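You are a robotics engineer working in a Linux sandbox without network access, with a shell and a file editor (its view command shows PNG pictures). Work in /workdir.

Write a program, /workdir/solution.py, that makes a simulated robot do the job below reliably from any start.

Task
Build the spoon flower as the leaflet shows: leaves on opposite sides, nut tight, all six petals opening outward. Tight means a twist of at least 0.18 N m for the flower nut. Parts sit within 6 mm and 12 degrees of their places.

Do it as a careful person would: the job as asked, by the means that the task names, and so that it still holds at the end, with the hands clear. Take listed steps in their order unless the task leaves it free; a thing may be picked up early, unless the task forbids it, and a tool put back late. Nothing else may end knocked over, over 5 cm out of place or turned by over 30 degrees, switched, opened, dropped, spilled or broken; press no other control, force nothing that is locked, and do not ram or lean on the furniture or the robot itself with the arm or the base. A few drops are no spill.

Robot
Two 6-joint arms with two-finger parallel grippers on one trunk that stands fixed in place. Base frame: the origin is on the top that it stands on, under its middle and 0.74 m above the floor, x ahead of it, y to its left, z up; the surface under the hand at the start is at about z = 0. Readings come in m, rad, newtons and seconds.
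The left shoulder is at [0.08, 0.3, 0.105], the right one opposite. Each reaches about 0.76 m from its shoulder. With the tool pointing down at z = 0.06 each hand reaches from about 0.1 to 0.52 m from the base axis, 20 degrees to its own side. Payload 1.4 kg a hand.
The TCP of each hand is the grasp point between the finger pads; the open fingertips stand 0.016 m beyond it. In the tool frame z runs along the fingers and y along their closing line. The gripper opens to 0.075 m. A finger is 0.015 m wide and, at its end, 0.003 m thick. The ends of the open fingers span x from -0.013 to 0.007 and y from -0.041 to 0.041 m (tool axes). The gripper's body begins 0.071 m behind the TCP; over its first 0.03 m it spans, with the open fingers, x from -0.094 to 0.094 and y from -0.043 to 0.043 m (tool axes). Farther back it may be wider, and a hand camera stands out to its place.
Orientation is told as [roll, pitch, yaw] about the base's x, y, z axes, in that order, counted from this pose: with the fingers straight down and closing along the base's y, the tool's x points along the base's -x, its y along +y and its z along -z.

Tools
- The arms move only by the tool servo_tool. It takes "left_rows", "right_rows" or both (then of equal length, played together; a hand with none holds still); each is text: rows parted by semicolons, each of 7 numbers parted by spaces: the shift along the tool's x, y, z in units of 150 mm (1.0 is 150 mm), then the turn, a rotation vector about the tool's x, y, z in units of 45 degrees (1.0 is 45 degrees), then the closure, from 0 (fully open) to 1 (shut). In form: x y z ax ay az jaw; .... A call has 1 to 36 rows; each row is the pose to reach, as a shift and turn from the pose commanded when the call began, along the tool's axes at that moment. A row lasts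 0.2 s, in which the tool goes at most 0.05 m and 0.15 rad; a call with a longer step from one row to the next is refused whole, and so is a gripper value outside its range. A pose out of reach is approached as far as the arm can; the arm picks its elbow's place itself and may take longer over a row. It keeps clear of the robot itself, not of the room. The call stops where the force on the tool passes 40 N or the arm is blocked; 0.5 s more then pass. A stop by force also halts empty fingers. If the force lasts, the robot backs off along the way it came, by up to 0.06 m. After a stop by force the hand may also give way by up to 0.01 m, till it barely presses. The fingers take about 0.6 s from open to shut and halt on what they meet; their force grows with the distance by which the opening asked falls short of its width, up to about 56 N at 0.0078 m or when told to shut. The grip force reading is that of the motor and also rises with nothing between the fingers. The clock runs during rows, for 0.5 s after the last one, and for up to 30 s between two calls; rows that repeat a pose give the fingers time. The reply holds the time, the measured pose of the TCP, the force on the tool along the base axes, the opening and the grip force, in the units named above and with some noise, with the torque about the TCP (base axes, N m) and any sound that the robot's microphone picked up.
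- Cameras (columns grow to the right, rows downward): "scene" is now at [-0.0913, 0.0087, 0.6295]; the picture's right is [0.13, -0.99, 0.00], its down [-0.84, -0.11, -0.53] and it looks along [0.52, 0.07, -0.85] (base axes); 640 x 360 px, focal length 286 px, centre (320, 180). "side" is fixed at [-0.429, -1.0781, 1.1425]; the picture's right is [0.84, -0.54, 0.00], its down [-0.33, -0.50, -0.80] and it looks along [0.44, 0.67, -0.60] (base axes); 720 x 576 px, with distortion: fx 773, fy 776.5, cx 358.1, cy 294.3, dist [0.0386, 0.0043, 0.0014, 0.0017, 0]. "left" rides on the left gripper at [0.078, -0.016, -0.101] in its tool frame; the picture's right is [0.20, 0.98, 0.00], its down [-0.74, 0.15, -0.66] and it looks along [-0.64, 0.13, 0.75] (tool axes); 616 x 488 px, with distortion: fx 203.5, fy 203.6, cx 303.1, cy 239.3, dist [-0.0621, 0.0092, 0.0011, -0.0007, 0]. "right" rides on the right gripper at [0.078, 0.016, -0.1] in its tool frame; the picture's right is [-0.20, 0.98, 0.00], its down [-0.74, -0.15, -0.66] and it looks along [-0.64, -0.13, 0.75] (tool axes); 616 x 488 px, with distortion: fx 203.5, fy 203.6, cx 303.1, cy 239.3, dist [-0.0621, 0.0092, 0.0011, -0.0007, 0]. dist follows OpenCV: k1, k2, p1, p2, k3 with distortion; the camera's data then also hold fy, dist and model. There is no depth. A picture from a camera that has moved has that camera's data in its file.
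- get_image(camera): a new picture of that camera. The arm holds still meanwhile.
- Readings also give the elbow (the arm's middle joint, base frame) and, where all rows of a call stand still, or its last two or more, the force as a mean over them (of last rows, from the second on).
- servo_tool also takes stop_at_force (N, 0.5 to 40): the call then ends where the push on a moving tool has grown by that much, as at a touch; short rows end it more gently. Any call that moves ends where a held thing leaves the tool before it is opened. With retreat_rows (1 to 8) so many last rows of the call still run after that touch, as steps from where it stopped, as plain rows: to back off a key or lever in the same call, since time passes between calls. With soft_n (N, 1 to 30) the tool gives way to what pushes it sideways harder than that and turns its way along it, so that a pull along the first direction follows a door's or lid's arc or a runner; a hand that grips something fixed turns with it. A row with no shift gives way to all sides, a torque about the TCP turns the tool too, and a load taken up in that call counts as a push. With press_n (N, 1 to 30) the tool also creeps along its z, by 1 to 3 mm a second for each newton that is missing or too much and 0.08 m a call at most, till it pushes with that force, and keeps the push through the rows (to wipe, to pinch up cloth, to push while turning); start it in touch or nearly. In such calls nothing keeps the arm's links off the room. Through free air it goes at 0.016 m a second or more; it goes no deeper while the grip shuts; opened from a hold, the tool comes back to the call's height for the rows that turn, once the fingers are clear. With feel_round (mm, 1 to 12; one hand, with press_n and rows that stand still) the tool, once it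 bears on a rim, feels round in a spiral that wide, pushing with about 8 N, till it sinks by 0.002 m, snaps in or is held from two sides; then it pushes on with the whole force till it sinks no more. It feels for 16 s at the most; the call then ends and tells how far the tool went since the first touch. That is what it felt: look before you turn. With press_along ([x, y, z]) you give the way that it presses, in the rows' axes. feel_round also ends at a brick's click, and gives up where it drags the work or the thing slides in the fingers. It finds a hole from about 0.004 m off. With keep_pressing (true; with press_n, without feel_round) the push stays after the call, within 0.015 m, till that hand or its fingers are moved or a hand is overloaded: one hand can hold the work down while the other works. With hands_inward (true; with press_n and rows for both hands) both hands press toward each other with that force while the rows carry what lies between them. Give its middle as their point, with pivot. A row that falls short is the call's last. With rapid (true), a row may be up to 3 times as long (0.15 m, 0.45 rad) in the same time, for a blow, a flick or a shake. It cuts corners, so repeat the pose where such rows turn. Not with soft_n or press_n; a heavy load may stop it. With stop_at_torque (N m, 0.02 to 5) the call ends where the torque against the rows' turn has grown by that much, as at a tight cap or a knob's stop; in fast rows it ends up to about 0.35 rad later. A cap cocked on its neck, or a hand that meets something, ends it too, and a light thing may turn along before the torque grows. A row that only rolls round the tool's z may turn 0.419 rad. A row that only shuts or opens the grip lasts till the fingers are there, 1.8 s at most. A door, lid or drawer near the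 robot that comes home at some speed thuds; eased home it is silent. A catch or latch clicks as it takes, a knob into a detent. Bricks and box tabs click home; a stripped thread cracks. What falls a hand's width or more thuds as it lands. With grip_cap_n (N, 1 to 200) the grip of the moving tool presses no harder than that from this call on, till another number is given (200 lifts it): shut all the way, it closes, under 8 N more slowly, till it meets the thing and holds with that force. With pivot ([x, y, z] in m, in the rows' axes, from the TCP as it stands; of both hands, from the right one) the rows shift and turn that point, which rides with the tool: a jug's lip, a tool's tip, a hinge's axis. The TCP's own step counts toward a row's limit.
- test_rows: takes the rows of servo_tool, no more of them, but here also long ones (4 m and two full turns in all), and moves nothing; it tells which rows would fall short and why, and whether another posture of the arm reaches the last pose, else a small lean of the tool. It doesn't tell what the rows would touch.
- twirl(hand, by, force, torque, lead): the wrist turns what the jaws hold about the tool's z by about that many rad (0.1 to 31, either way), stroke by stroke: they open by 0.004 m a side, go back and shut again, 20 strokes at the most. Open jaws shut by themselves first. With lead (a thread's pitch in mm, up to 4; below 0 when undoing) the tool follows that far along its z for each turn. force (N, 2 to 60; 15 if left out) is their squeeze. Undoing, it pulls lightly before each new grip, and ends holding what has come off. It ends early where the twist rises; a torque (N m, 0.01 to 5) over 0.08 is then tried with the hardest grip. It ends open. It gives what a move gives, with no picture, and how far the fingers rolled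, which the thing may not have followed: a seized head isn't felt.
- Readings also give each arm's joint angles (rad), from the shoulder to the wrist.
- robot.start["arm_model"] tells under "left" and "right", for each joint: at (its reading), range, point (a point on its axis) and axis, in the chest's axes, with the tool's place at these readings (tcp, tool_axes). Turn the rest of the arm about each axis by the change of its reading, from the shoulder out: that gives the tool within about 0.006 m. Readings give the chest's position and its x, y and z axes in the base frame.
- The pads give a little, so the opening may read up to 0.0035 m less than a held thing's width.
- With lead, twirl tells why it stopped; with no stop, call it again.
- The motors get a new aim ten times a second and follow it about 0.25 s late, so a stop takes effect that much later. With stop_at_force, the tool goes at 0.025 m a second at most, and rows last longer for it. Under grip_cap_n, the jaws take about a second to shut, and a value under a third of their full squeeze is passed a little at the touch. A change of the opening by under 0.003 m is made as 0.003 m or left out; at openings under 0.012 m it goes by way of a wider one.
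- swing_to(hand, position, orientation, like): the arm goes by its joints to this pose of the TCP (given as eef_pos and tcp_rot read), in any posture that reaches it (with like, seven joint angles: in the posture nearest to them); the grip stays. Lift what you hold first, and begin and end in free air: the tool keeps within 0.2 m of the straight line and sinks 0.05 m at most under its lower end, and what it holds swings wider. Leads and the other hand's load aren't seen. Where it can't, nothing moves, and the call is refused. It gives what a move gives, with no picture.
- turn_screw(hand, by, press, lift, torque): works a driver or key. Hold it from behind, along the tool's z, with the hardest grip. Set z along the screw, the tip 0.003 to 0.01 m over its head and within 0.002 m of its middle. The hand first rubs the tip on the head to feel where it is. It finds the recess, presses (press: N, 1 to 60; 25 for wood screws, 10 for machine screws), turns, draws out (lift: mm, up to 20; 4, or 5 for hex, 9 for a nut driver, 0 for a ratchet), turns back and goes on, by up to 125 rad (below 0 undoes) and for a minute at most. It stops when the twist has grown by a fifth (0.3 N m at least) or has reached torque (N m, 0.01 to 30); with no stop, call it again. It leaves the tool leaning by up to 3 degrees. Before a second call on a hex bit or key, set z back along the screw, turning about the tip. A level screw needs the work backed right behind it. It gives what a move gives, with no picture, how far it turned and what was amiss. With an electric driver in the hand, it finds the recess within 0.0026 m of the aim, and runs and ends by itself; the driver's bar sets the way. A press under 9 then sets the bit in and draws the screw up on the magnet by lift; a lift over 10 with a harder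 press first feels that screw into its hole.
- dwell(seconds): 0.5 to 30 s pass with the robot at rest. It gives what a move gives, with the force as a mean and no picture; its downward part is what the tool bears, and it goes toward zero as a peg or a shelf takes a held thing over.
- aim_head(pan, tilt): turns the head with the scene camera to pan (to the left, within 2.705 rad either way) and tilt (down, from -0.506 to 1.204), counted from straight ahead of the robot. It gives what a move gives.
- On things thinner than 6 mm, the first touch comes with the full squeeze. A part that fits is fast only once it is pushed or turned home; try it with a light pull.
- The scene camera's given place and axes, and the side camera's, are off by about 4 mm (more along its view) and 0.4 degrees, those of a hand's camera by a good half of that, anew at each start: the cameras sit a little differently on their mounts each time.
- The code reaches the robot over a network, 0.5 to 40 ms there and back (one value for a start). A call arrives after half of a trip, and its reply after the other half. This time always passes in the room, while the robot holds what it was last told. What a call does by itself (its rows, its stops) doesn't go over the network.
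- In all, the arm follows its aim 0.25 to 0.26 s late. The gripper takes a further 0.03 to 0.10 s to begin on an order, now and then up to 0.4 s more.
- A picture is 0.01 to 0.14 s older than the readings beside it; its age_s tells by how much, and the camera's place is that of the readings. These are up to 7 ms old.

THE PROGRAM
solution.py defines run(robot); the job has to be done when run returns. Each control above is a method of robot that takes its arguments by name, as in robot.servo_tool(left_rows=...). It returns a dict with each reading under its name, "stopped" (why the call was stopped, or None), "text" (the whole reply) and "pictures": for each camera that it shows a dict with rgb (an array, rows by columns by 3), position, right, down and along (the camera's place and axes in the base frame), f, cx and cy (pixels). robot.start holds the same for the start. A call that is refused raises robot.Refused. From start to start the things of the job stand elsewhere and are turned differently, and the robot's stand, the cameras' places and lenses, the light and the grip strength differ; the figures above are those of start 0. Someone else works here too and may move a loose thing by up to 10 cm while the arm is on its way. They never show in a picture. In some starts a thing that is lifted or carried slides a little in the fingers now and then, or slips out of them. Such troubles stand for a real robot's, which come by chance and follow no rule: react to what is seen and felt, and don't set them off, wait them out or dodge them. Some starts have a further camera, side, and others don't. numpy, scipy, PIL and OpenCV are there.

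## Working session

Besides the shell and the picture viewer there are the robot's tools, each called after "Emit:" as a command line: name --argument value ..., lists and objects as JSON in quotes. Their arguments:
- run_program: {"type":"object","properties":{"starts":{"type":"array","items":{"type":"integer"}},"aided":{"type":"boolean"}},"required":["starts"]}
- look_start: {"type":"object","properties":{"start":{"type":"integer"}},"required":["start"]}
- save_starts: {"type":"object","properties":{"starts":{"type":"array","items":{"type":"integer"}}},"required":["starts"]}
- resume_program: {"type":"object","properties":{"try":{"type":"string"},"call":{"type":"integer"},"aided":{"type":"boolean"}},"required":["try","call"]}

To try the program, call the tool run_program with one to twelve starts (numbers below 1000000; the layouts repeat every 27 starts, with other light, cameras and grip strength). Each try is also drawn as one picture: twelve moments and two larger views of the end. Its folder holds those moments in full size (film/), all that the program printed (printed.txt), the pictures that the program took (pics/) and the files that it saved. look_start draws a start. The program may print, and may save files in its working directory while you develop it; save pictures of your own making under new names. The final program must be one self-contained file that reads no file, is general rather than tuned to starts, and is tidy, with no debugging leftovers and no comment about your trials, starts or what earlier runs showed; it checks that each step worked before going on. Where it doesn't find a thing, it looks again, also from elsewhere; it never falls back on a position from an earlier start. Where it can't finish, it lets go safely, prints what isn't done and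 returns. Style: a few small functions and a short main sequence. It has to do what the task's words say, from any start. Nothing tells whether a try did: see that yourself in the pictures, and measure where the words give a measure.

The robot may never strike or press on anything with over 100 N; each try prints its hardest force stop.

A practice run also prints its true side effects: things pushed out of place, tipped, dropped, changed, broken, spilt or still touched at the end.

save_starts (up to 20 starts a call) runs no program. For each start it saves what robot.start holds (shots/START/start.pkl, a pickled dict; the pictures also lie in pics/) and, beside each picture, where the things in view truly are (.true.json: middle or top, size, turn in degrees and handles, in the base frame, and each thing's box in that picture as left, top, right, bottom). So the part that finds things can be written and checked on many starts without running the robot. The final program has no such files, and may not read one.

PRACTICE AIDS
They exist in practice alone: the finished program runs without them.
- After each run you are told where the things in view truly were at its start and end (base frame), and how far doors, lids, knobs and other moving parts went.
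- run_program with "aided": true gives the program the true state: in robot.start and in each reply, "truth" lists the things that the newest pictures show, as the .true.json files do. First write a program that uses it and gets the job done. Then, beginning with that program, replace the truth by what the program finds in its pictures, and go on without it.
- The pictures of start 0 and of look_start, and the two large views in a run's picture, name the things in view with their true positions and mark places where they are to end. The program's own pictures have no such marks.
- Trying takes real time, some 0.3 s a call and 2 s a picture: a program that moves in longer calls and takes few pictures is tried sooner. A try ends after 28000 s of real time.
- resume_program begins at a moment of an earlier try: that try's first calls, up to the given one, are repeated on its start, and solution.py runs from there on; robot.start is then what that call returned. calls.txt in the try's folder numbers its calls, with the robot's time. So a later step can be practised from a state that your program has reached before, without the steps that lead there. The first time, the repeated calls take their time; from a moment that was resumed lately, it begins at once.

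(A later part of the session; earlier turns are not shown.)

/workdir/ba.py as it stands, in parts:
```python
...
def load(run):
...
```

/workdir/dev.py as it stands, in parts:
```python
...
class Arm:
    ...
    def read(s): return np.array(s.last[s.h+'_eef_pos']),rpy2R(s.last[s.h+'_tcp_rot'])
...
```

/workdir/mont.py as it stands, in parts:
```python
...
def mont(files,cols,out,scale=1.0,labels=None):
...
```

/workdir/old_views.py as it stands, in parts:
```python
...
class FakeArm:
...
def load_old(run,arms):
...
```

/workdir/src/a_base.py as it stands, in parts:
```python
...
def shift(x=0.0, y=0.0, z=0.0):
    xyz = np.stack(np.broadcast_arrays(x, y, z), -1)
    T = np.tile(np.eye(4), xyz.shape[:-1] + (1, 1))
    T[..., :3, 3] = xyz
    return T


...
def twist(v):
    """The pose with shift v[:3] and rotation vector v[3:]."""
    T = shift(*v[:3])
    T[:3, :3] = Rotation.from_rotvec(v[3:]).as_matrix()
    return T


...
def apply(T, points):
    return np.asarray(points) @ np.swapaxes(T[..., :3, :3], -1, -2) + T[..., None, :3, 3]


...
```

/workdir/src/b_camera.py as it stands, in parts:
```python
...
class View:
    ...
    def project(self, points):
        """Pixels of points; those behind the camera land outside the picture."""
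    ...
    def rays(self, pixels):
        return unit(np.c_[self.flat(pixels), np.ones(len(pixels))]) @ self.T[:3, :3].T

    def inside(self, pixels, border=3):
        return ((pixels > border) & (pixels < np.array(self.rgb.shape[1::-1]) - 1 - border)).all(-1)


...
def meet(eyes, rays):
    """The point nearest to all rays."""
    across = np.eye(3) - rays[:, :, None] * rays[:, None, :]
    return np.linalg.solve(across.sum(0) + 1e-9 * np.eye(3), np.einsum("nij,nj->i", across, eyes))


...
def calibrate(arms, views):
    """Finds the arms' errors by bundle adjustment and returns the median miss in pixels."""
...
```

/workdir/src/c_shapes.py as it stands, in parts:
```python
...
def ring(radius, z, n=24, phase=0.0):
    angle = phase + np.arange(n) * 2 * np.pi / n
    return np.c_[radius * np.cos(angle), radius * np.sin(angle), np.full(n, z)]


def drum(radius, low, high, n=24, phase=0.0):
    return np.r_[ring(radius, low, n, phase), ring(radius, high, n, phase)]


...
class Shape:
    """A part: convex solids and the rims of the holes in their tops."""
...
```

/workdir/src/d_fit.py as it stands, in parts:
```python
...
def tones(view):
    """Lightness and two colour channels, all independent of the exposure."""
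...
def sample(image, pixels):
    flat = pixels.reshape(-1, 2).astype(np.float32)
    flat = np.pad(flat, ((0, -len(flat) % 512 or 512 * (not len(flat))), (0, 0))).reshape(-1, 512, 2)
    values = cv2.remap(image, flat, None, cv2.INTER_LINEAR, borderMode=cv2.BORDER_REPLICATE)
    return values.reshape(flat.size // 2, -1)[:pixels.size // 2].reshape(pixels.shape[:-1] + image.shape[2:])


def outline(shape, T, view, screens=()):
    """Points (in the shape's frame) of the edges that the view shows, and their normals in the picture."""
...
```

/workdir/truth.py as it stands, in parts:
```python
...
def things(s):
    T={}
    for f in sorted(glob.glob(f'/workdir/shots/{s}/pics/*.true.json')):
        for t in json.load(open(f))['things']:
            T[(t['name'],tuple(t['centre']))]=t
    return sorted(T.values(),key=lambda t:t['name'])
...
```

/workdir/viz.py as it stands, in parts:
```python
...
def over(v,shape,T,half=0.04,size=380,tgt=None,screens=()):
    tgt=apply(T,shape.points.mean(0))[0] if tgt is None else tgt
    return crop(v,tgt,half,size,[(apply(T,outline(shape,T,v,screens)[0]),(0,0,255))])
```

```bash
cd /workdir && cat src/c_shapes.py src/d_fit.py dev.py old_views.py shapefit.py viz.py core.py build.py truth.py mont.py
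```

```text
# ---------------------------------------------------------------- shapes, in millimetres

class Solid:
    """A convex body with points along its edges."""

    def __init__(self, points, pitch=2.0):
        self.points = np.asarray(points, float) * MM
        hull = ConvexHull(self.points)
        self.planes = np.unique(hull.equations.round(7), axis=0)
        rows = []
        for a, (corners, neighbours) in enumerate(zip(hull.simplices, hull.neighbors)):
            for k, b in enumerate(neighbours):
                if a < b and hull.equations[a, :3] @ hull.equations[b, :3] < 0.99999:
                    p, q = self.points[np.delete(corners, k)]
                    n = max(1, round(norm(q - p) / (pitch * MM)))
                    rows += [(p + (q - p) * (i + 0.5) / n, unit(q - p), *hull.equations[[a, b], :3]) for i in range(n)]
        self.edges = np.array(rows)

    def hides(self, eye, points, margin):
        """Which of the points lie behind this body, grown by the margin."""
        height = self.planes[:, :3] @ eye + self.planes[:, 3] - margin
        rate = (points - eye) @ self.planes[:, :3].T
        with np.errstate(divide="ignore", invalid="ignore"):
            t = -height / rate
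        return np.where(rate < 0, t, 0).max(1) < np.where(rate >= 0, t, 1).min(1).clip(max=1)


def box(x, y, z):
    return np.array(list(itertools.product(x, y, z)), float)


def ring(radius, z, n=24, phase=0.0):
    angle = phase + np.arange(n) * 2 * np.pi / n
    return np.c_[radius * np.cos(angle), radius * np.sin(angle), np.full(n, z)]


def drum(radius, low, high, n=24, phase=0.0):
    return np.r_[ring(radius, low, n, phase), ring(radius, high, n, phase)]


FINGER = np.array([(4, 0, 10), (-11, 0, 10), (4, 3, 10), (-11, 3, 10), (4, 0, -72), (4, 23, -72),
                   (-85, 0, -72), (-85, 23, -72)], float)
PALM = Solid(box((-105, 5), (-45, 45), (-110, -68)), 20)
WRIST = Solid(drum(31, -200, -105, 12) - [44, 0, 0], 20)


@functools.lru_cache(64)
def hand_solids(gap):
    finger = FINGER + [0, gap / 2 / MM, 0]
    return [Solid(finger, 20), Solid(finger * [1, -1, 1], 20), PALM, WRIST]


class Shape:
    """A part: convex solids and the rims of the holes in their tops."""

    def __init__(self, solids, rims=()):
        self.solids = [Solid(points) for points in solids]
        self.points = np.vstack([s.points for s in self.solids])
        lids = [Solid(np.r_[rim, rim - [0, 0, 1]], 1.5).edges for rim in rims]
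        self.edges = np.vstack([s.edges for s in self.solids] + [e[e[:, 0, 2] > e[:, 0, 2].max() - 1e-6] for e in lids])


def bar(p, q, width, thickness):
    """A bar between two points (x, z)."""
    across = unit(np.array([q[1] - p[1], 0, p[0] - q[0]])) * thickness / 2
    return [np.array([x, y, z]) + side * across for x, z in (p, q) for y in (-width / 2, width / 2) for side in (-1, 1)]


def bowl(middle, rise, length=55, width=36, egg=0.15, depth=7):
    """A spoon's bowl whose rim has that middle (x, z) and rises by that many degrees along x."""
    x, y, _ = ring(1, 0, 36).T
    rim = np.c_[x * length / 2, y * width / 2 * (1 - egg * x), 0 * x]
    points = np.vstack([rim * k - [0, 0, depth * (1 - k * k)] for k in (1, 0.75, 0.4)])
    return apply(shift(middle[0], 0, middle[1]) @ turn("y", -rise * DEG), points)
# ---------------------------------------------------------------- fitting shapes to the edges in pictures

def tones(view):
    """Lightness and two colour channels, all independent of the exposure."""
    if not hasattr(view, "tones"):
        log = np.log(cv2.GaussianBlur(view.rgb.astype(np.float32), (0, 0), 0.7) + 12)
        r, g, b = cv2.split(log)
        colour = cv2.GaussianBlur(np.dstack([2 * (r - g), r + g - 2 * b]), (0, 0), 0.6)
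        view.tones = np.dstack([(r + 2 * g + b) / 4, colour])
    return view.tones


def sample(image, pixels):
    flat = pixels.reshape(-1, 2).astype(np.float32)
    flat = np.pad(flat, ((0, -len(flat) % 512 or 512 * (not len(flat))), (0, 0))).reshape(-1, 512, 2)
    values = cv2.remap(image, flat, None, cv2.INTER_LINEAR, borderMode=cv2.BORDER_REPLICATE)
    return values.reshape(flat.size // 2, -1)[:pixels.size // 2].reshape(pixels.shape[:-1] + image.shape[2:])


def outline(shape, T, view, screens=()):
    """Points (in the shape's frame) of the edges that the view shows, and their normals in the picture."""
    eye = apply(inv(T), view.eye)[0]
    point, along, left, right = np.swapaxes(shape.edges, 0, 1)
    a, b = ((eye - point) * left).sum(1) > 0, ((eye - point) * right).sum(1) > 0
    keep = (a != b) | (a & b & ((left * right).sum(1) < 0.7))
    point, along = point[keep], along[keep]
    keep = view.inside(view.project(apply(T, point)))
    for solid in shape.solids:
        keep &= ~solid.hides(eye, point, -0.1 * MM)
    for solids, S in list(screens) + ([(hand_solids(view.gap), view.hand)] if view.arm else []):
        for solid in solids:
            keep &= ~solid.hides(apply(inv(S), view.eye)[0], apply(inv(S) @ T, point), 0.8 * MM)
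    point, along = point[keep], along[keep]
    step = view.project(apply(T, point + along * MM)) - view.project(apply(T, point))
    return point, unit(step)[:, ::-1] * [1, -1]


def nearest_edges(view, pixels, normals, reach):
    """How far along its normal each pixel is from an edge, and how clear that edge is (0 to 1)."""
    offsets = np.arange(-reach - 1, reach + 1.01, 0.5)
    strip = sample(tones(view), pixels[:, None] + offsets[:, None] * normals[:, None])
    slope = norm(strip[:, 2:] - strip[:, :-2], axis=-1)
    peak = (slope[:, 1:-1] >= slope[:, :-2]) & (slope[:, 1:-1] >= slope[:, 2:])
    merit = peak * np.sqrt(slope[:, 1:-1]) * np.exp(-0.7 * (offsets[2:-2] / reach) ** 2)
    i, k = np.arange(len(pixels)), merit.argmax(1) + 1
    before, at, after = slope[i, k - 1], slope[i, k], slope[i, k + 1]
    between = np.clip(0.5 * (before - after) / (before - 2 * at + after - 1e-9), -0.5, 0.5)
    return offsets[k + 1] + 0.5 * between, peak[i, k - 1] * at ** 2 / (at ** 2 + 0.04 ** 2)


def fit(shape, T, views, spread, reaches=(4, 3, 2, 2, 1.5, 1.5), screens=()):
    """Refines a pose. The spread tells how far it may move along and about its own axes.
    Returns the pose and the share of the edges that were found."""
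    start, weight = T, 1 / np.asarray(spread) ** 2
    for reach in reaches:
        H, g, found = np.diag(weight), -weight * untwist(inv(start) @ T), [np.zeros(1)]
        for view in views:
            point, normal = outline(shape, T, view, screens)
            pixels = view.project(apply(T, point))
            miss, clear = nearest_edges(view, pixels, normal, reach)
            J = np.stack([((view.project(apply(T @ twist(d), point)) - pixels) * normal).sum(1) / 1e-5
                          for d in np.eye(6) * 1e-5], 1)
            trust = clear / (1 + (miss / (0.35 * reach)) ** 2) ** 2
            H, g = H + J.T @ (J * trust[:, None]) / 0.7 ** 2, g + J.T @ (trust * miss) / 0.7 ** 2
            found.append(clear * np.exp(-0.5 * (miss / 0.6) ** 2))
        T = T @ twist(np.linalg.solve(H, g))
    return T, np.concatenate(found).mean()
import numpy as np, pickle, os, time, atexit
from kin import *
class Logged:
    def __init__(s,robot):
        s._r=robot; s.start=robot.start; s.Refused=robot.Refused; s.log=[('start',{},s._strip(robot.start))]; s.note={}
    def _strip(s,r):
        r=dict(r); r['pictures']={c:{k:v for k,v in p.items() if k!='rgb'} for c,p in r.get('pictures',{}).items()}
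        return r
    def save(s): pickle.dump(s.log,open('log.pkl','wb'))
    def __getattr__(s,n):
        def f(**k):
            r=getattr(s._r,n)(**k); s.log.append((n,dict(k,**s.note),s._strip(r))); s.note={}
            if n=='get_image':
                import cv2
                os.makedirs('im',exist_ok=True); cv2.imwrite('im/%04d.png'%(len(s.log)-1),r['pictures'][k['camera']]['rgb'][:,:,::-1])
            return r
        return f
class Arm:
    def __init__(s,robot,h):
        s.r=robot; s.h=h; s.last=robot.start
        s.p,s.R=s.read(); s.jaw=0.
    def read(s): return np.array(s.last[s.h+'_eef_pos']),rpy2R(s.last[s.h+'_tcp_rot'])
    def q(s): return canon(s.h,s.last[s.h+'_joint angles'])
    def sync(s):
        p,R=s.read()
        s.last=s.r.swing_to(hand=s.h,position=list(map(float,p)),orientation=list(map(float,R2rpy(R)))); s.p,s.R=p,R
    def play(s,poses,jaw=None,**k):
        s.jaw=s.jaw if jaw is None else jaw
        for i in range(0,len(poses),36):
            ch=poses[i:i+36]
            rows=';'.join(' '.join('%.6f'%v for v in [*(s.R.T@(p-s.p)/0.15),*(Rot.from_matrix(s.R.T@R).as_rotvec()/(np.pi/4)),s.jaw]) for p,R in ch)
            s.r.note={'cmd':ch[-1],'h':s.h}
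            s.last=s.r.servo_tool(**{s.h+'_rows':rows},**k); s.p,s.R=ch[-1]
            bad=[(a,b) for a,b in s.last.items() if 'reach' in a or 'short' in a]
            if s.last['stopped'] or bad: print('!!',s.last['stopped'],bad)
        return s.last
    def go(s,p,R=None,jaw=None,step=0.04,hold=0,**k):
        R=s.R if R is None else R; p=np.array(p,float)
        w=Rot.from_matrix(s.R.T@R).as_rotvec()
        n=max(1,int(np.ceil(max(np.linalg.norm(p-s.p)/step,np.linalg.norm(w)/0.13))))
        ts=list(np.arange(1,n+1)/n)+[1]*hold
        return s.play([(s.p+(p-s.p)*t,s.R@Rot.from_rotvec(w*t).as_matrix()) for t in ts],jaw,**k)
    def goq(s,q,jaw=None,hold=0):
        q0=ik(s.h,s.p,s.R); n=1
        while True:
            P=[fk(s.h,q0+(q-q0)*t) for t in np.linspace(0,1,n+1)]
            if all(np.linalg.norm(a[0]-b[0])<0.042 and Rot.from_matrix(a[1].T@b[1]).magnitude()<0.135 for a,b in zip(P,P[1:])): break
            n+=1
        return s.play(P[1:]+[P[-1]]*hold,jaw)
    def pic(s): s.last=s.r.get_image(camera=s.h); return s.last['pictures'][s.h]
from core import *
import pickle,kin
class FakeArm:
    def __init__(s,side): s.side=side; s.errors=ERROR_MEAN.copy(); s.play=np.zeros(6); s.gap=0.075; s.q=None
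    def mount(s): return MOUNT[s.side]@twist(s.errors[-6:])
def load_old(run,arms):
    L=pickle.load(open(run+'/log.pkl','rb')); V=[]
    for i,(n,k,r) in enumerate(L):
        if n=='get_image':
            if k['camera'] in arms:
                p=dict(r['pictures'][k['camera']],rgb=cv2.imread(f'{run}/im/{i:04d}.png')[:,:,::-1].copy()); v=View(p,arms[k['camera']]); v.i=i; v.k=k; V.append(v)
        else:
            for h,a in arms.items():
                q=kin.canon(h,r[h+'_joint angles']); a.gap=r[h+'_finger_gap']
                if a.q is not None: a.play=np.clip(a.play+(q-a.q)/(0.25*DEG),-1,1)
                a.q=q
    return V
if __name__=='__main__':
    import time
    arms={h:FakeArm(h) for h in('left','right')}
    V=load_old('runs/005_start25',arms)+load_old('runs/006_start25',arms)
    for sub in(V[0:70:4],V[1:70:4],V[2:70:4],V):
        for a in arms.values(): a.errors=ERROR_MEAN.copy()
        for v in V: v.noise[:]=0; v.place()
        t=time.time(); e,X=calibrate(list(arms.values()),sub); print(len(sub),e,len(X),time.time()-t)
        for a in arms.values(): print(a.side,a.errors[:12]/DEG,a.errors[12],a.errors[13:16]/MM,a.errors[16:]/DEG)
        print('noise',np.std([v.noise for v in sub],0)/DEG)
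    pickle.dump((arms,V,X),open('cal25.pkl','wb'))
from viz import *
from old_views import FakeArm
import pickle,sys
arms,V,X=pickle.load(open('cal25.pkl','rb'))
by={v.i:v for v in V[70:]}
def sockets(r,a,b,z0,z1): return [apply(turn('z',k*np.pi/3),box((r-a/2,r+a/2),(-b/2,b/2),(z0,z1))) for k in range(6)]
H=np.pi/6
def holder(p): return Shape([drum(p[0],0,p[1],36),drum(p[2],p[1],p[3],6,H)]+sockets(p[4],p[5],p[6],p[1],p[7]),[ring(p[8],p[3],6,H)]+[s[1::2] for s in sockets(p[4],p[9],p[10],0,p[7])])
def petal(p): return Shape([box((-p[0]/2,p[0]/2),(-p[1]/2,p[1]/2),(0,p[2])),bar((0,p[2]),(p[3],p[4]),p[1]*0.9,p[0]),bowl(p[5:7],p[7],*p[8:12])])
def leaf(p): return Shape([drum(p[0],0,p[1],6,H),bar((9,p[2]),(p[3],p[4]),6,3),bowl(p[5:7],p[7],*p[8:12])],[ring(p[12],p[1],6,H)])
def stem(p): return Shape([drum(p[0],100,p[1],6,H),np.r_[drum(p[2],p[1],188,24),ring(p[2]-1,189)]])
def nut(p): return Shape([drum(p[0],0,p[1]),np.r_[drum(p[2],p[1]+1,25),drum(p[2]-1,p[1],26)]],[ring(p[3],26)])
def sleeve(p): return Shape([drum(p[0],0,36)],[ring(p[1],36)])
def joint(make,p,inst,iters=14,sp=1.5):
    p=np.array(p,float); p0=p.copy(); n=len(p); Ts=[t for t,_,_ in inst]
    for it in range(iters):
        reach=max(2,7-it*0.7); S=make(p); Ss=[make(p+0.01*e) for e in np.eye(n)]
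        N=n+6*len(inst); Hh=np.diag(np.r_[np.ones(n)/sp**2,np.concatenate([1/np.array(s)**2 for _,_,s in inst])]); g=-Hh@np.r_[p-p0,np.concatenate([untwist(inv(t0)@t) for (t0,_,_),t in zip(inst,Ts)])]
        for k,(_,vs,_) in enumerate(inst):
            for v in vs:
                T=Ts[k]; pt,nr=outline(S,T,v); px=v.project(apply(T,pt)); miss,cl=nearest_edges(v,px,nr,reach); J=np.zeros((len(pt),N))
                from scipy.spatial import cKDTree
                for j,s in enumerate(Ss):
                    q=s.edges[cKDTree(s.edges[:,0]).query(pt)[1],0]; q=np.where(norm(q-pt,axis=1,keepdims=True)<1e-4,q,pt); J[:,j]=((v.project(apply(T,q))-px)*nr).sum(1)/0.01
                for j,d in enumerate(np.eye(6)*1e-5): J[:,n+6*k+j]=((v.project(apply(T@twist(d),pt))-px)*nr).sum(1)/1e-5
                w=cl/(1+(miss/(0.35*reach))**2)**2; Hh+=J.T@(J*w[:,None]); g+=J.T@(w*miss)
        d=np.linalg.solve(Hh,g); p+=d[:n]; Ts=[t@twist(d[n+6*k:n+6*k+6]) for k,t in enumerate(Ts)]
    return p,Ts
def truthT(c,yaw,tilt,cen): return shift(*c)@turn('z',yaw*DEG)@turn('y',tilt*DEG)@shift(*(-np.array(cen)*MM))
if __name__=='__main__':
  free=[2*MM]*3+[2*DEG]*3; up=[3*MM,3*MM,2*MM,1*DEG,1*DEG,10*DEG]; ims=[]
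  jobs={'holder':(holder,[26,4,12.5,18,20.5,6.5,10,18,5,4,7.5],[(truthT([0.315,-0.252,0.009],-32+0,0,[0,0,9]),[by[59],by[63],by[67]],up)],0.035),
  'stem':(stem,[4.6,169,4],[(shift(0.36,0.095,0)@turn('z',-np.pi/2),[by[39],by[47],by[51]],up)],0.03),
  'nut':(nut,[8,14,12.5,4],[(shift(0.462,0.095,0),[by[97]],up)],0.025),
  'sleeve':(sleeve,[8,5.2],[(shift(0.304,-0.023,0.01),[by[73],by[77]],up)],0.025),
  'petal':(petal,[3,6,24,9,35,25.5,55,54,55,36,0.15,7],[(truthT([0.452,0.284,0.013],-15,58,[20.5,0,38.5]),[by[21],by[25],by[29],by[33]],free)],0.055),
  'leaf':(leaf,[11,12,6,32,18,58,31,30,55,36,0.15,7,5],[(truthT([0.197,0.145,0.012],96,20,[38,0,23]),[by[7],by[11],by[15]],free),(truthT([0.434,-0.151,0.022],9,20,[38,0,23]),[by[83],by[87],by[91]],free)],0.06)}
  for nm in sys.argv[2:]:
    make,p,inst,half=jobs[nm]
    p,Ts=joint(make,p,inst,int(sys.argv[1])); print(nm,p)
    for T,(T0,vs,_) in zip(Ts,inst):
        print('  ',T[:3,3]/MM,untwist(inv(T0)@T)/([MM]*3+[DEG]*3),np.ptp(make(p).points,axis=0)/MM)
        ims+=[over(v,make(p),T,half,460,tgt=[0.36,0.095,0.175] if nm=='stem' else None) for v in vs]
  mont(ims,4,'v/a.png')
from core import *
from mont import mont
def crop(v,tgt,half=0.04,size=380,marks=(),gamma=0.8):
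    """upright virtual view centred on tgt; marks: list of (points3d,colour)"""
    tgt=np.array(tgt,float); z=unit(tgt-v.eye); dist=norm(tgt-v.eye); x=unit(np.cross(z,[0,0,1.])); y=np.cross(z,x)
    u=(np.arange(size)-size/2+.5)/(size/2)*half; U,W=np.meshgrid(u,u)
    px=v.project(tgt+U[...,None]*x+W[...,None]*y).astype(np.float32)
    im=cv2.remap(np.ascontiguousarray(v.rgb[:,:,::-1]),px[...,0],px[...,1],cv2.INTER_CUBIC); im=(255*(im/255.)**gamma).astype(np.uint8)
    for P,c in marks:
        d=np.atleast_2d(P)-v.eye; s=dist/(d@z); a=((d@x)*s/half*size/2+size/2-.5); b=((d@y)*s/half*size/2+size/2-.5)
        for i,j in zip(a,b):
            if abs(i)<1e4 and abs(j)<1e4: cv2.circle(im,(int(i*16),int(j*16)),14,c,-1,cv2.LINE_AA,4)
    return im
def over(v,shape,T,half=0.04,size=380,tgt=None,screens=()):
    tgt=apply(T,shape.points.mean(0))[0] if tgt is None else tgt
    return crop(v,tgt,half,size,[(apply(T,outline(shape,T,v,screens)[0]),(0,0,255))])
import glob
for _f in sorted(glob.glob('/workdir/src/*.py')): exec(compile(open(_f).read(),_f,'exec'))
np.set_printoptions(precision=2,suppress=True,linewidth=200)
import glob,sys
def text(extra=''):
    return '\n\n'.join(open(f).read() for f in sorted(glob.glob('/workdir/src/*.py')))+extra
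if __name__=='__main__':
    extra=''.join('\n\n'+open(f).read() for f in sys.argv[1:])
    open('/workdir/solution.py','w').write(text(extra))
import json,glob,sys
def things(s):
    T={}
    for f in sorted(glob.glob(f'/workdir/shots/{s}/pics/*.true.json')):
        for t in json.load(open(f))['things']:
            T[(t['name'],tuple(t['centre']))]=t
    return sorted(T.values(),key=lambda t:t['name'])
if __name__=='__main__':
  for s in sys.argv[1:]:
    print('--',s)
    for t in things(s):
        print('  %-13s'%t['name'],t['centre'],'yaw',t['yaw'],'tilt',t['tilt'],{k:v for k,v in t.items() if k not in('name','centre','yaw','tilt','box','size','foot_top_z')} or '')
import sys,cv2,numpy as np
def mont(files,cols,out,scale=1.0,labels=None):
    ims=[]
    for i,f in enumerate(files):
        im=cv2.imread(f) if isinstance(f,str) else f
        if scale!=1: im=cv2.resize(im,None,fx=scale,fy=scale,interpolation=cv2.INTER_CUBIC if scale>1 else cv2.INTER_AREA)
        im=im.copy()
        if labels: cv2.putText(im,str(labels[i]),(5,18),0,0.55,(0,255,255),1,cv2.LINE_AA)
        ims.append(im)
    h=max(i.shape[0] for i in ims); w=max(i.shape[1] for i in ims)
    rows=(len(ims)+cols-1)//cols
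    M=np.zeros((rows*h,cols*w,3),np.uint8)
    for k,i in enumerate(ims): M[k//cols*h:k//cols*h+i.shape[0],k%cols*w:k%cols*w+i.shape[1]]=i
    cv2.imwrite(out,M)
if __name__=='__main__':
    import os
    mont(sys.argv[4:],int(sys.argv[2]),sys.argv[1],float(sys.argv[3]),[os.path.basename(f) for f in sys.argv[4:]])
```

View /workdir/start0/pics/000_side.png

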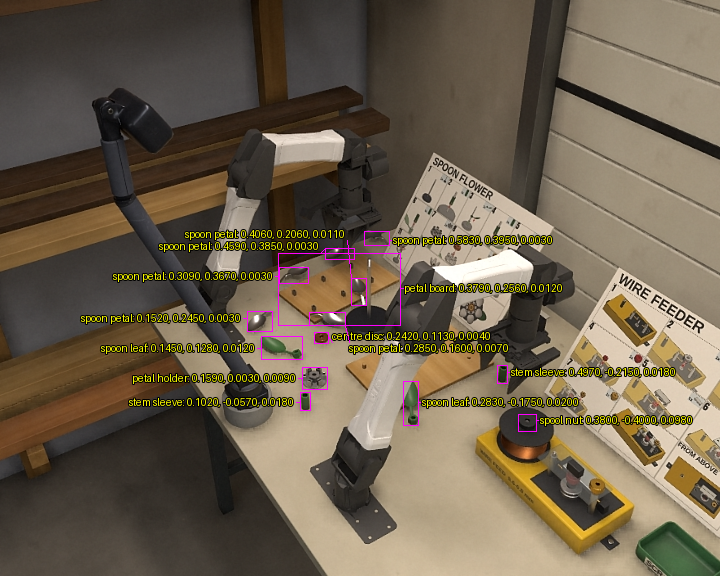

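View /workdir/start0/pics/000_scene.png

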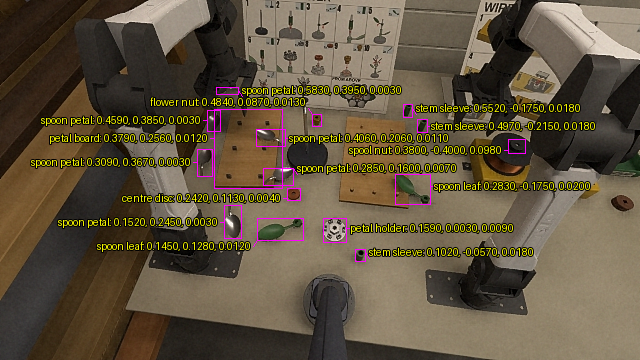

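```bash
cd /workdir && cat > t2.py <<'E'
from core import *
from old_views import FakeArm
import pickle
arms,V,X=pickle.load(open('cal25.pkl','rb'))
L=pickle.load(open('runs/005_start25/log.pkl','rb'))
print(L[V[0].i][2].keys()); print(L[V[0].i][2].get('truth')[:3] if L[V[0].i][2].get('truth') else None)
for a in arms.values(): print(a.side,a.errors[:12]/DEG,a.errors[12],a.errors[13:16]/MM,a.errors[16:]/DEG)
obs={}
for v in V[:70]:
    tr=L[v.i][2].get('truth') or []
    for t in (tr['things'] if isinstance(tr,dict) else tr):
        if t['name'] in('stem sleeve','flower nut','centre disc','petal holder') and 'box' in t:
            b=t['box']; b=b.get(v.arm.side) if isinstance(b,dict) else b
            if b is None or min(b[:2])<2 or b[2]>613 or b[3]>485: continue
            obs.setdefault((t['name'],tuple(t['centre'])),[]).append((v,np.array([b[0]+b[2],b[1]+b[3]])/2))
for (n,c),o in obs.items():
    for side in arms:
        oo=[(v,p) for v,p in o if v.arm.side==side]
        if len(oo)<3: continue
        E=np.array([v.eye for v,p in oo]); R=np.array([v.rays(p[None])[0] for v,p in oo]); k=np.ones(len(E),bool)
        for it in range(3):
            P=meet(E[k],R[k]); r=np.array([norm(v.project(P)-p) for v,p in oo]); k=r<max(1.5,np.median(r)*1.5)
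        print(n,c,side,len(oo),(P-c)/MM,np.median(r))
E
python3 t2.py
```

```text
dict_keys(['stopped', 'text', 'taken', 'truth', 'pictures'])
[{'name': 'stem sleeve', 'centre': [0.086, 0.112, 0.018], 'size': [0.016, 0.016, 0.036], 'yaw': 22.0, 'tilt': 0, 'foot_top_z': [0.0, 0.036]}, {'name': 'stem sleeve', 'centre': [0.141, 0.072, 0.018], 'size': [0.016, 0.016, 0.036], 'yaw': -142.0, 'tilt': 0, 'foot_top_z': [0.0, 0.036]}, {'name': 'stem sleeve', 'centre': [0.304, -0.023, 0.028], 'size': [0.016, 0.016, 0.036], 'yaw': 31.0, 'tilt': 0, 'foot_top_z': [0.01, 0.046]}]
left [-1.2   0.61 -0.82  0.72 -1.82 -2.64  0.16  0.02 -0.01  0.06  0.15  0.14] 1.0083811655266286 [1.52 3.17 1.94] [0.17 0.12 0.09]
right [-0.4   0.34 -0.34  1.63  0.44  0.55  0.15  0.02  0.    0.08  0.12  0.12] 0.9892770375771232 [ 3.33 -1.95  0.74] [-0.17  0.21 -0.03]
```

```bash
cd /workdir && cat > t2.py <<'E'
from viz import *
from old_views import FakeArm,load_old
import pickle,os,sys
from truth import things
s=int(sys.argv[1])
if os.path.exists(f'cal{s}.pkl'): arms,V,X=pickle.load(open(f'cal{s}.pkl','rb'))
else:
    arms={h:FakeArm(h) for h in('left','right')}; V=load_old(f'runs/005_start{s}',arms); e,X=calibrate(list(arms.values()),V); pickle.dump((arms,V,X),open(f'cal{s}.pkl','wb'))
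for a in arms.values(): print(a.side,a.errors[:12]/DEG,a.errors[12],a.errors[13:16]/MM,a.errors[16:]/DEG)
OBS=[]
for t in things(s):
    if t['name'] not in('stem sleeve','centre disc') : continue
    c=np.array(t['centre']); o=[]
    for v in V[:70]:
        p=v.project(c); d=norm(c-v.eye)
        if not v.inside(p,25) or d>0.45: continue
        T=tones(v); ch=-T[...,1] if t['name']=='stem sleeve' else T[...,1]-1.0
        m=(ch>0.35).astype(np.uint8); n,lab,st,cen=cv2.connectedComponentsWithStats(m)
        if n<2: continue
        k=1+norm(cen[1:]-p,axis=1).argmin()
        if norm(cen[k]-p)*d/203>0.02 or st[k,4]*(d/203)**2<1.5e-4 or st[k,4]*(d/203)**2>12e-4: continue
        o.append((v,cen[k]))
    for side in arms:
        oo=[(v,p) for v,p in o if v.arm.side==side]
        if len(oo)<4: continue
        E=np.array([v.eye for v,p in oo]); R=np.array([v.rays(p[None])[0] for v,p in oo]); k=np.ones(len(E),bool)
        for it in range(3):
            P=meet(E[k],R[k]); r=np.array([norm(v.project(P)-p) for v,p in oo]); k=r<max(1.0,np.median(r)*1.5)
        print(t['name'],c/MM,side,len(oo),(P-c)/MM,np.median(r).round(2))
E
python3 t2.py 25; python3 t2.py 0
```

```text
left [-1.2   0.61 -0.82  0.72 -1.82 -2.64  0.16  0.02 -0.01  0.06  0.15  0.14] 1.0083811655266286 [1.52 3.17 1.94] [0.17 0.12 0.09]
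right [-0.4   0.34 -0.34  1.63  0.44  0.55  0.15  0.02  0.    0.08  0.12  0.12] 0.9892770375771232 [ 3.33 -1.95  0.74] [-0.17  0.21 -0.03]
stem sleeve [141.  72.  18.] right 4 [-5.74  1.69  1.19] 0.49
stem sleeve [304. -23.  28.] left 5 [-5.2  -3.59 11.48] 0.15
stem sleeve [304. -23.  28.] right 11 [-5.82 -2.68  7.4 ] 1.57
left [-0.16  0.35 -0.55 -1.38  0.4   1.72  0.12  0.02  0.    0.15  0.34  0.48] 1.1520787163939465 [-1.06  1.31 -1.37] [0.26 0.02 0.16]
right [-0.71  0.04 -0.57 -0.78 -1.29 -0.51  0.12  0.02  0.07  0.15  0.38  0.5 ] 1.2218187019441609 [ 0.95 -0.74 -2.13] [0.25 0.07 0.01]
stem sleeve [ 497. -215.   18.] right 17 [ 0.39 -0.99 -1.74] 0.63
stem sleeve [ 552. -175.   18.] right 17 [ 1.   -1.65 -3.22] 0.42
```

```bash
cd /workdir && cat > t3.py <<'E'
from viz import *
from old_views import FakeArm,load_old
import pickle,os,sys
from truth import things
S=Shape([drum(8,-18,18)],[ring(5.2,18)]); D=Shape([drum(15,-4,4)],[ring(5,4)])
ims=[];lab=[]
for s in (25,0):
  arms,V,X=pickle.load(open(f'cal{s}.pkl','rb'))
  for t in things(s):
    if t['name'] not in('stem sleeve','centre disc') : continue
    c=np.array(t['centre']); vs=sorted([v for v in V[:70] if v.inside(v.project(c),30)],key=lambda v:norm(v.eye-c))[:6]
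    for v in vs: ims.append(over(v,S if 'sl' in t['name'] else D,shift(*c),0.035,170)); lab.append(v.arm.side[0]+' %d'%(norm(v.eye-c)/MM))
mont(ims,12,'v/a.png',1,lab)
E
python3 t3.py
```

```text
(no output)
```

View /workdir/v/a.png

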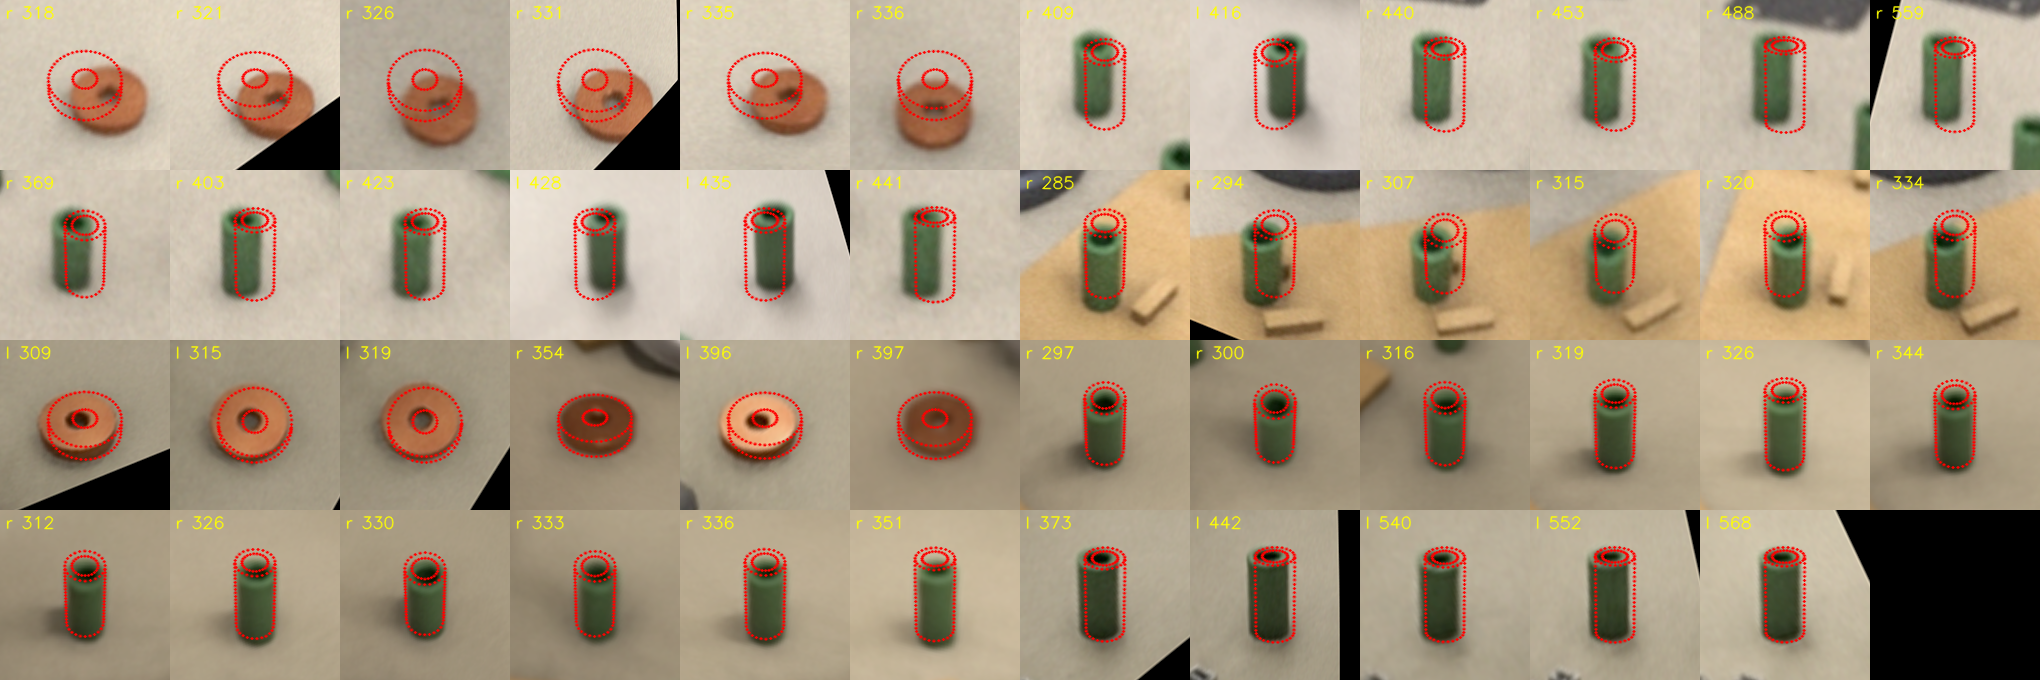

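```bash
cd /workdir && cat > t3.py <<'E'
from viz import *
from old_views import FakeArm,load_old
import pickle,os,sys
from truth import things
SH={'stem sleeve':Shape([drum(8,-18,18)],[ring(5.2,18)]),'centre disc':Shape([drum(15,-4,4)],[ring(5,4)]),'flower nut':Shape([drum(8,-13,0),drum(12.5,0,13)]),'petal holder':Shape([drum(26,-9,-5,36)])}
def coarse(S,c,vs):
    g=np.arange(-14,14.1,1.5)*MM; G=np.stack(np.meshgrid(g,g,g[5:-5]),-1).reshape(-1,3); sc=np.zeros(len(G))
    for v in vs:
        pt,n=outline(S,shift(*c),v)
        if len(pt)<10: continue
        pt,n=pt[::3],n[::3]
        px=v.project(pt+c+G[:,None]); T=tones(v)
        sc+=np.sqrt(norm(sample(T,px+n)-sample(T,px-n),axis=-1)).mean(1)
    return c+G[sc.argmax()]
for s in (25,0):
  arms,V,X=pickle.load(open(f'cal{s}.pkl','rb'))
  for t in things(s):
    if t['name'] not in SH : continue
    c=np.array(t['centre']); S=SH[t['name']]
    for side in arms:
        vs=sorted([v for v in V if v.inside(v.project(c),30) and v.arm.side==side],key=lambda v:norm(v.eye-c))[:14]
        if len(vs)<5: continue
        p=coarse(S,c,vs); T,q=fit(S,shift(*p),vs,[3*MM]*3+[0.01*DEG]*3,(2,2,1.5,1.5))
        print(s,t['name'],c/MM,side,len(vs),(T[:3,3]-c)/MM,q.round(2),round(norm(vs[0].eye-c),2))
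E
python3 t3.py; python3 - <<'E'
import pickle
for s in (0,25):
    st=pickle.load(open(f'/workdir/shots/{s}/start.pkl','rb'))
    print({k:v for k,v in st.items() if 'chest' in k}); print(st['arm_model']['left'])
E
```

```text
25 centre disc [ 519. -215.    4.] left 14 [-9.22 -5.46 -6.77] 0.46 0.45
25 centre disc [ 519. -215.    4.] right 14 [-9.15 -5.29 -6.65] 0.55 0.16
25 flower nut [462.  95.  13.] left 14 [-3.   -5.42 -7.  ] 0.34 0.3
25 flower nut [462.  95.  13.] right 14 [-3.01 -2.59 -5.36] 0.36 0.09
25 petal holder [ 315. -252.    9.] left 14 [-8.64 -7.3  -5.88] 0.43 0.47
25 petal holder [ 315. -252.    9.] right 10 [-9.51 -2.   -2.05] 0.41 0.09
25 stem sleeve [ 86. 112.  18.] right 5 [-5.41 -0.14  2.81] 0.51 0.41
25 stem sleeve [141.  72.  18.] left 5 [-5.15 -2.26  0.94] 0.42 0.13
25 stem sleeve [141.  72.  18.] right 6 [-5.27 -0.88  2.03] 0.52 0.37
25 stem sleeve [304. -23.  28.] left 14 [-5.31 -3.04 -3.4 ] 0.46 0.25
25 stem sleeve [304. -23.  28.] right 14 [-6.23 -3.2  -0.56] 0.48 0.08
0 centre disc [242. 113.   4.] left 6 [ 2.19  1.2  -0.01] 0.53 0.31
0 centre disc [242. 113.   4.] right 10 [ 2.08  2.45 -3.68] 0.51 0.35
0 flower nut [484.  87.  13.] left 14 [ 3.95 -1.95 -6.45] 0.5 0.32
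0 flower nut [484.  87.  13.] right 14 [ 4.5  -0.41 -9.58] 0.36 0.35
0 petal holder [159.   3.   9.] right 5 [ 1.1   0.62 -0.54] 0.48 0.33
0 stem sleeve [ 497. -215.   18.] left 14 [ 1.51 -1.11 -6.55] 0.63 0.49
0 stem sleeve [ 497. -215.   18.] right 14 [ 1.5  -0.39 -7.68] 0.45 0.3
0 stem sleeve [ 552. -175.   18.] left 14 [ 2.04 -1.73 -7.47] 0.62 0.49
0 stem sleeve [ 552. -175.   18.] right 14 [ 1.82 -0.46 -6.85] 0.44 0.31
0 stem sleeve [102. -57.  18.] left 5 [2.81 0.25 0.12] 0.64 0.37
{'chest position': [0.0002, 0.0001, 0.105], 'chest axes': [[1.0, 0.0, 0.0], [0.0, 1.0, 0.0], [0.0, 0.0, 1.0]]}
{'at': [0.00977, 0.43162, 0.0, 1.32854, 1.3844, 1.56015, 0.01344], 'range': [[-2.58309, 3.01942], [-1.53589, 2.05949], [0.0, 0.0], [0.03491, 3.05433], [-1.53589, 1.53589], [0.03491, 3.10669], [-2.05949, 2.05949]], 'point': [[0.06, 0.3, -0.0409], [0.08, 0.2998, 0.0], [0.08, 0.2998, 0.0], [0.1904, 0.2987, 0.2398], [0.4423, 0.2962, 0.2527], [0.4816, 0.2959, 0.1785], [0.442, 0.2959, 0.1434]], 'axis': [[0.0, 0.0, -1.0], [0.0098, 1.0, 0.0], [0.0, 0.0, 0.0], [0.0098, 1.0, 0.0], [0.0098, 1.0, 0.0], [1.0, -0.0098, -0.0029], [0.003, 0.0106, 0.9999]], 'slides': [False, False, False, False, False, False, False], 'tcp': [0.3976, 0.2943, 0.0125], 'tool_axes': [[-1.0, -0.0036, 0.0031], [-0.0036, 0.9999, -0.0106], [-0.003, -0.0106, -0.9999]]}
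{'chest position': [0.0002, 0.0001, 0.105], 'chest axes': [[1.0, 0.0, 0.0], [0.0, 1.0, 0.0], [0.0, 0.0, 1.0]]}
{'at': [0.0096, 0.43145, 0.0, 1.33116, 1.38405, 1.55893, 0.01361], 'range': [[-2.58309, 3.01942], [-1.53589, 2.05949], [0.0, 0.0], [0.03491, 3.05433], [-1.53589, 1.53589], [0.03491, 3.10669], [-2.05949, 2.05949]], 'point': [[0.06, 0.3, -0.0409], [0.08, 0.2998, 0.0], [0.08, 0.2998, 0.0], [0.1904, 0.2987, 0.2398], [0.4423, 0.2963, 0.252], [0.4815, 0.296, 0.1778], [0.4418, 0.2959, 0.1427]], 'axis': [[0.0, 0.0, -1.0], [0.0095, 1.0, 0.0], [0.0, 0.0, 0.0], [0.0095, 1.0, 0.0], [0.0095, 1.0, 0.0], [0.9999, -0.0095, -0.0051], [0.0052, 0.0118, 0.9999]], 'slides': [False, False, False, False, False, False, False], 'tcp': [0.3971, 0.2942, 0.012], 'tool_axes': [[-1.0, -0.004, 0.0052], [-0.0041, 0.9999, -0.0117], [-0.0052, -0.0118, -0.9999]]}
```

```bash
cd /workdir && cat > t4.py <<'E'
from viz import *
from old_views import FakeArm,load_old
import pickle
import matplotlib; matplotlib.use('Agg'); import matplotlib.pyplot as plt
fig,ax=plt.subplots(2,3,figsize=(18,9))
for r,s in enumerate((25,0)):
  arms,V,X=pickle.load(open(f'cal{s}.pkl','rb'))
  for side in arms:
    q=np.array([v.q for v in V[:70] if v.arm.side==side]); print(side,q.min(0)/DEG,q.max(0)/DEG)
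  k=abs(X[:,2])<0.035; P=X[k]
  c=ax[r,0].scatter(P[:,0],P[:,1],c=P[:,2]/MM,s=6,cmap='jet',vmin=-15,vmax=15); plt.colorbar(c)
  ax[r,1].plot(P[:,0],P[:,2]/MM,'.',ms=2); ax[r,1].grid(); ax[r,2].plot(P[:,1],P[:,2]/MM,'.',ms=2); ax[r,2].grid()
plt.tight_layout(); plt.savefig('v/a.png',dpi=80)
E
python3 t4.py
```

```text
Traceback (most recent call last):
  File "/workdir/t4.py", line 4, in <module>
    import matplotlib; matplotlib.use('Agg'); import matplotlib.pyplot as plt
    ^^^^^^^^^^^^^^^^^
ModuleNotFoundError: No module named 'matplotlib'
```

```bash
cd /workdir && cat > plot.py <<'E'
import cv2,numpy as np
def plot(series,xr=None,yr=None,size=(640,400),title='',line=False):
    W,H=size; im=np.full((H,W,3),255,np.uint8); cols=[(200,0,0),(0,0,220),(0,150,0),(0,140,220),(180,0,180),(120,120,0),(0,0,0)]
    xs=np.concatenate([np.ravel(s[0]) for s in series]); ys=np.concatenate([np.ravel(s[1]) for s in series])
    xr=xr or (xs.min(),xs.max()+1e-9); yr=yr or (ys.min(),ys.max()+1e-9)
    fx=lambda x:40+(x-xr[0])/(xr[1]-xr[0])*(W-50); fy=lambda y:H-25-(y-yr[0])/(yr[1]-yr[0])*(H-45)
    def ticks(a,b):
        s=10**np.floor(np.log10((b-a)/4)); s*=1 if (b-a)/s<9 else 2 if (b-a)/s<18 else 5
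        return np.arange(np.ceil(a/s)*s,b+1e-12,s)
    for t in ticks(*xr): cv2.line(im,(int(fx(t)),20),(int(fx(t)),H-25),(220,220,220)); cv2.putText(im,'%.4g'%round(t,9),(int(fx(t))-10,H-8),0,0.35,(0,0,0))
    for t in ticks(*yr): cv2.line(im,(40,int(fy(t))),(W-10,int(fy(t))),(220,220,220)); cv2.putText(im,'%.4g'%round(t,9),(2,int(fy(t))+4),0,0.35,(0,0,0))
    for k,s in enumerate(series):
        P=np.c_[fx(np.asarray(s[0],float)),fy(np.asarray(s[1],float))].clip(-1e4,1e4)
        if line: cv2.polylines(im,[P.astype(np.int32)],False,cols[k%7],1,cv2.LINE_AA)
        for p in P: cv2.circle(im,(int(p[0]),int(p[1])),1,cols[k%7],-1)
    cv2.putText(im,title,(45,14),0,0.45,(0,0,0)); return im
E
cat > t4.py <<'E'
from viz import *
from plot import plot
from old_views import FakeArm,load_old
import pickle
ims=[]
for r,s in enumerate((25,0)):
  arms,V,X=pickle.load(open(f'cal{s}.pkl','rb'))
  for side in arms:
    q=np.array([v.q for v in V[:70] if v.arm.side==side]); print(side,q.min(0)/DEG,q.max(0)/DEG)
  k=abs(X[:,2])<0.035; P=X[k]/MM
  ims+=[plot([(P[:,0],P[:,1])],(0,800),(-700,700),(500,350)),plot([(P[:,0],P[:,2])],(0,800),None,(500,350)),plot([(P[:,1],P[:,2])],(-700,700),None,(500,350))]
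mont(ims,3,'v/a.png')
E
python3 t4.py
```

```text
left [-48.44 -42.48  48.3   39.15 -38.92 -73.49] [ 26.02  25.34 111.55  83.66  40.79  67.7 ]
right [  3.78 -36.7   35.49  48.68 -31.39 -50.95] [ 62.91  32.71 109.54  82.22  48.1   82.89]
left [-48.78 -42.29  48.95  39.15 -38.69 -73.71] [ 25.83  24.66 111.88  83.55  40.31  68.12]
right [  3.55 -36.52  38.17  48.21 -31.33 -50.56] [ 63.29  31.14 109.35  82.33  48.11  83.11]
```

View /workdir/v/a.png

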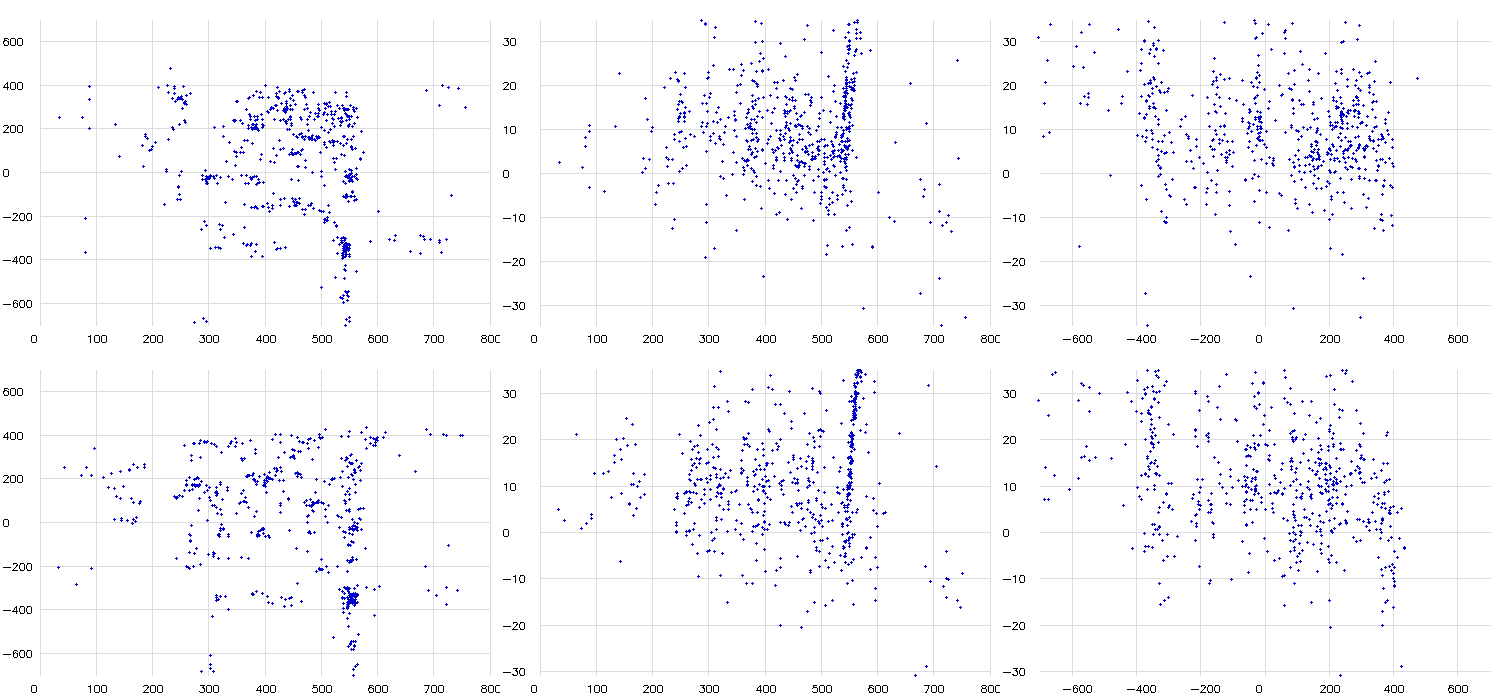

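```bash
cd /workdir && cat > t5.py <<'E'
from viz import *
from old_views import FakeArm,load_old
import pickle,os,sys
from truth import things
from scipy.optimize import least_squares
exec(open('t3.py').read().split('for s in')[0])
for s in (25,0):
  arms,V,X=pickle.load(open(f'cal{s}.pkl','rb')); A=[];B=[]
  for t in things(s):
    if t['name'] not in SH : continue
    c=np.array(t['centre']); S=SH[t['name']]
    vs=sorted([v for v in V if v.inside(v.project(c),30)],key=lambda v:norm(v.eye-c))[:40]
    p=coarse(S,c,vs); T,q=fit(S,shift(*p),vs,[3*MM]*3+[0.01*DEG]*3,(2,2,1.5,1.5))
    A.append(T[:3,3]); B.append(c); print(t['name'],c/MM,(T[:3,3]-c)/MM,q.round(2))
  A=np.array(A);B=np.array(B); c0=np.array([0.06,0,0.105])
  f=lambda x:(apply(twist(x[:6]),(A-c0)*(1+x[6]))+c0-B).ravel()
  r=least_squares(f,np.zeros(7),loss='soft_l1',f_scale=0.001); print(r.x[:3]/MM,r.x[3:6]/DEG,r.x[6]*100); print(r.fun.reshape(-1,3)/MM)
E
python3 t5.py
```

```text
centre disc [ 519. -215.    4.] [-9.27 -5.23 -6.71] 0.53
flower nut [462.  95.  13.] [-5.13 -5.22 -5.01] 0.31
petal holder [ 315. -252.    9.] [-9.46 -3.44 -3.34] 0.42
stem sleeve [ 86. 112.  18.] [-5.13 -0.67  2.55] 0.45
stem sleeve [141.  72.  18.] [-5.05 -1.97  1.08] 0.45
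stem sleeve [304. -23.  28.] [-5.24 -2.12 -2.11] 0.39
[ 4.31  0.72 -2.42] [-0.18 -1.1   0.65] 0.05041172311691547
[[-0.27  0.22  0.21]
 [ 0.12 -0.21 -0.11]
 [-0.27 -0.31 -0.23]
 [-0.46  0.08  0.15]
 [ 0.13 -0.61 -0.13]
 [ 0.94  1.08  0.12]]
centre disc [242. 113.   4.] [ 2.18  0.55 -2.09] 0.49
flower nut [484.  87.  13.] [ 4.21 -2.24 -7.09] 0.43
petal holder [159.   3.   9.] [ 2.31  0.83 -0.86] 0.53
stem sleeve [ 497. -215.   18.] [ 1.05 -0.37 -6.63] 0.52
stem sleeve [ 552. -175.   18.] [ 1.03 -0.4  -6.69] 0.5
stem sleeve [102. -57.  18.] [2.81 0.25 0.12] 0.64
[-4.38 -1.23 -0.8 ] [ 0.11 -1.    0.26] 0.1582585872085399
[[-0.66  0.52  0.39]
 [ 1.78 -1.23 -0.42]
 [-0.26  0.25 -0.03]
 [-0.1   0.21 -0.36]
 [-0.23  0.49  0.62]
 [ 0.27 -0.7  -0.14]]
```

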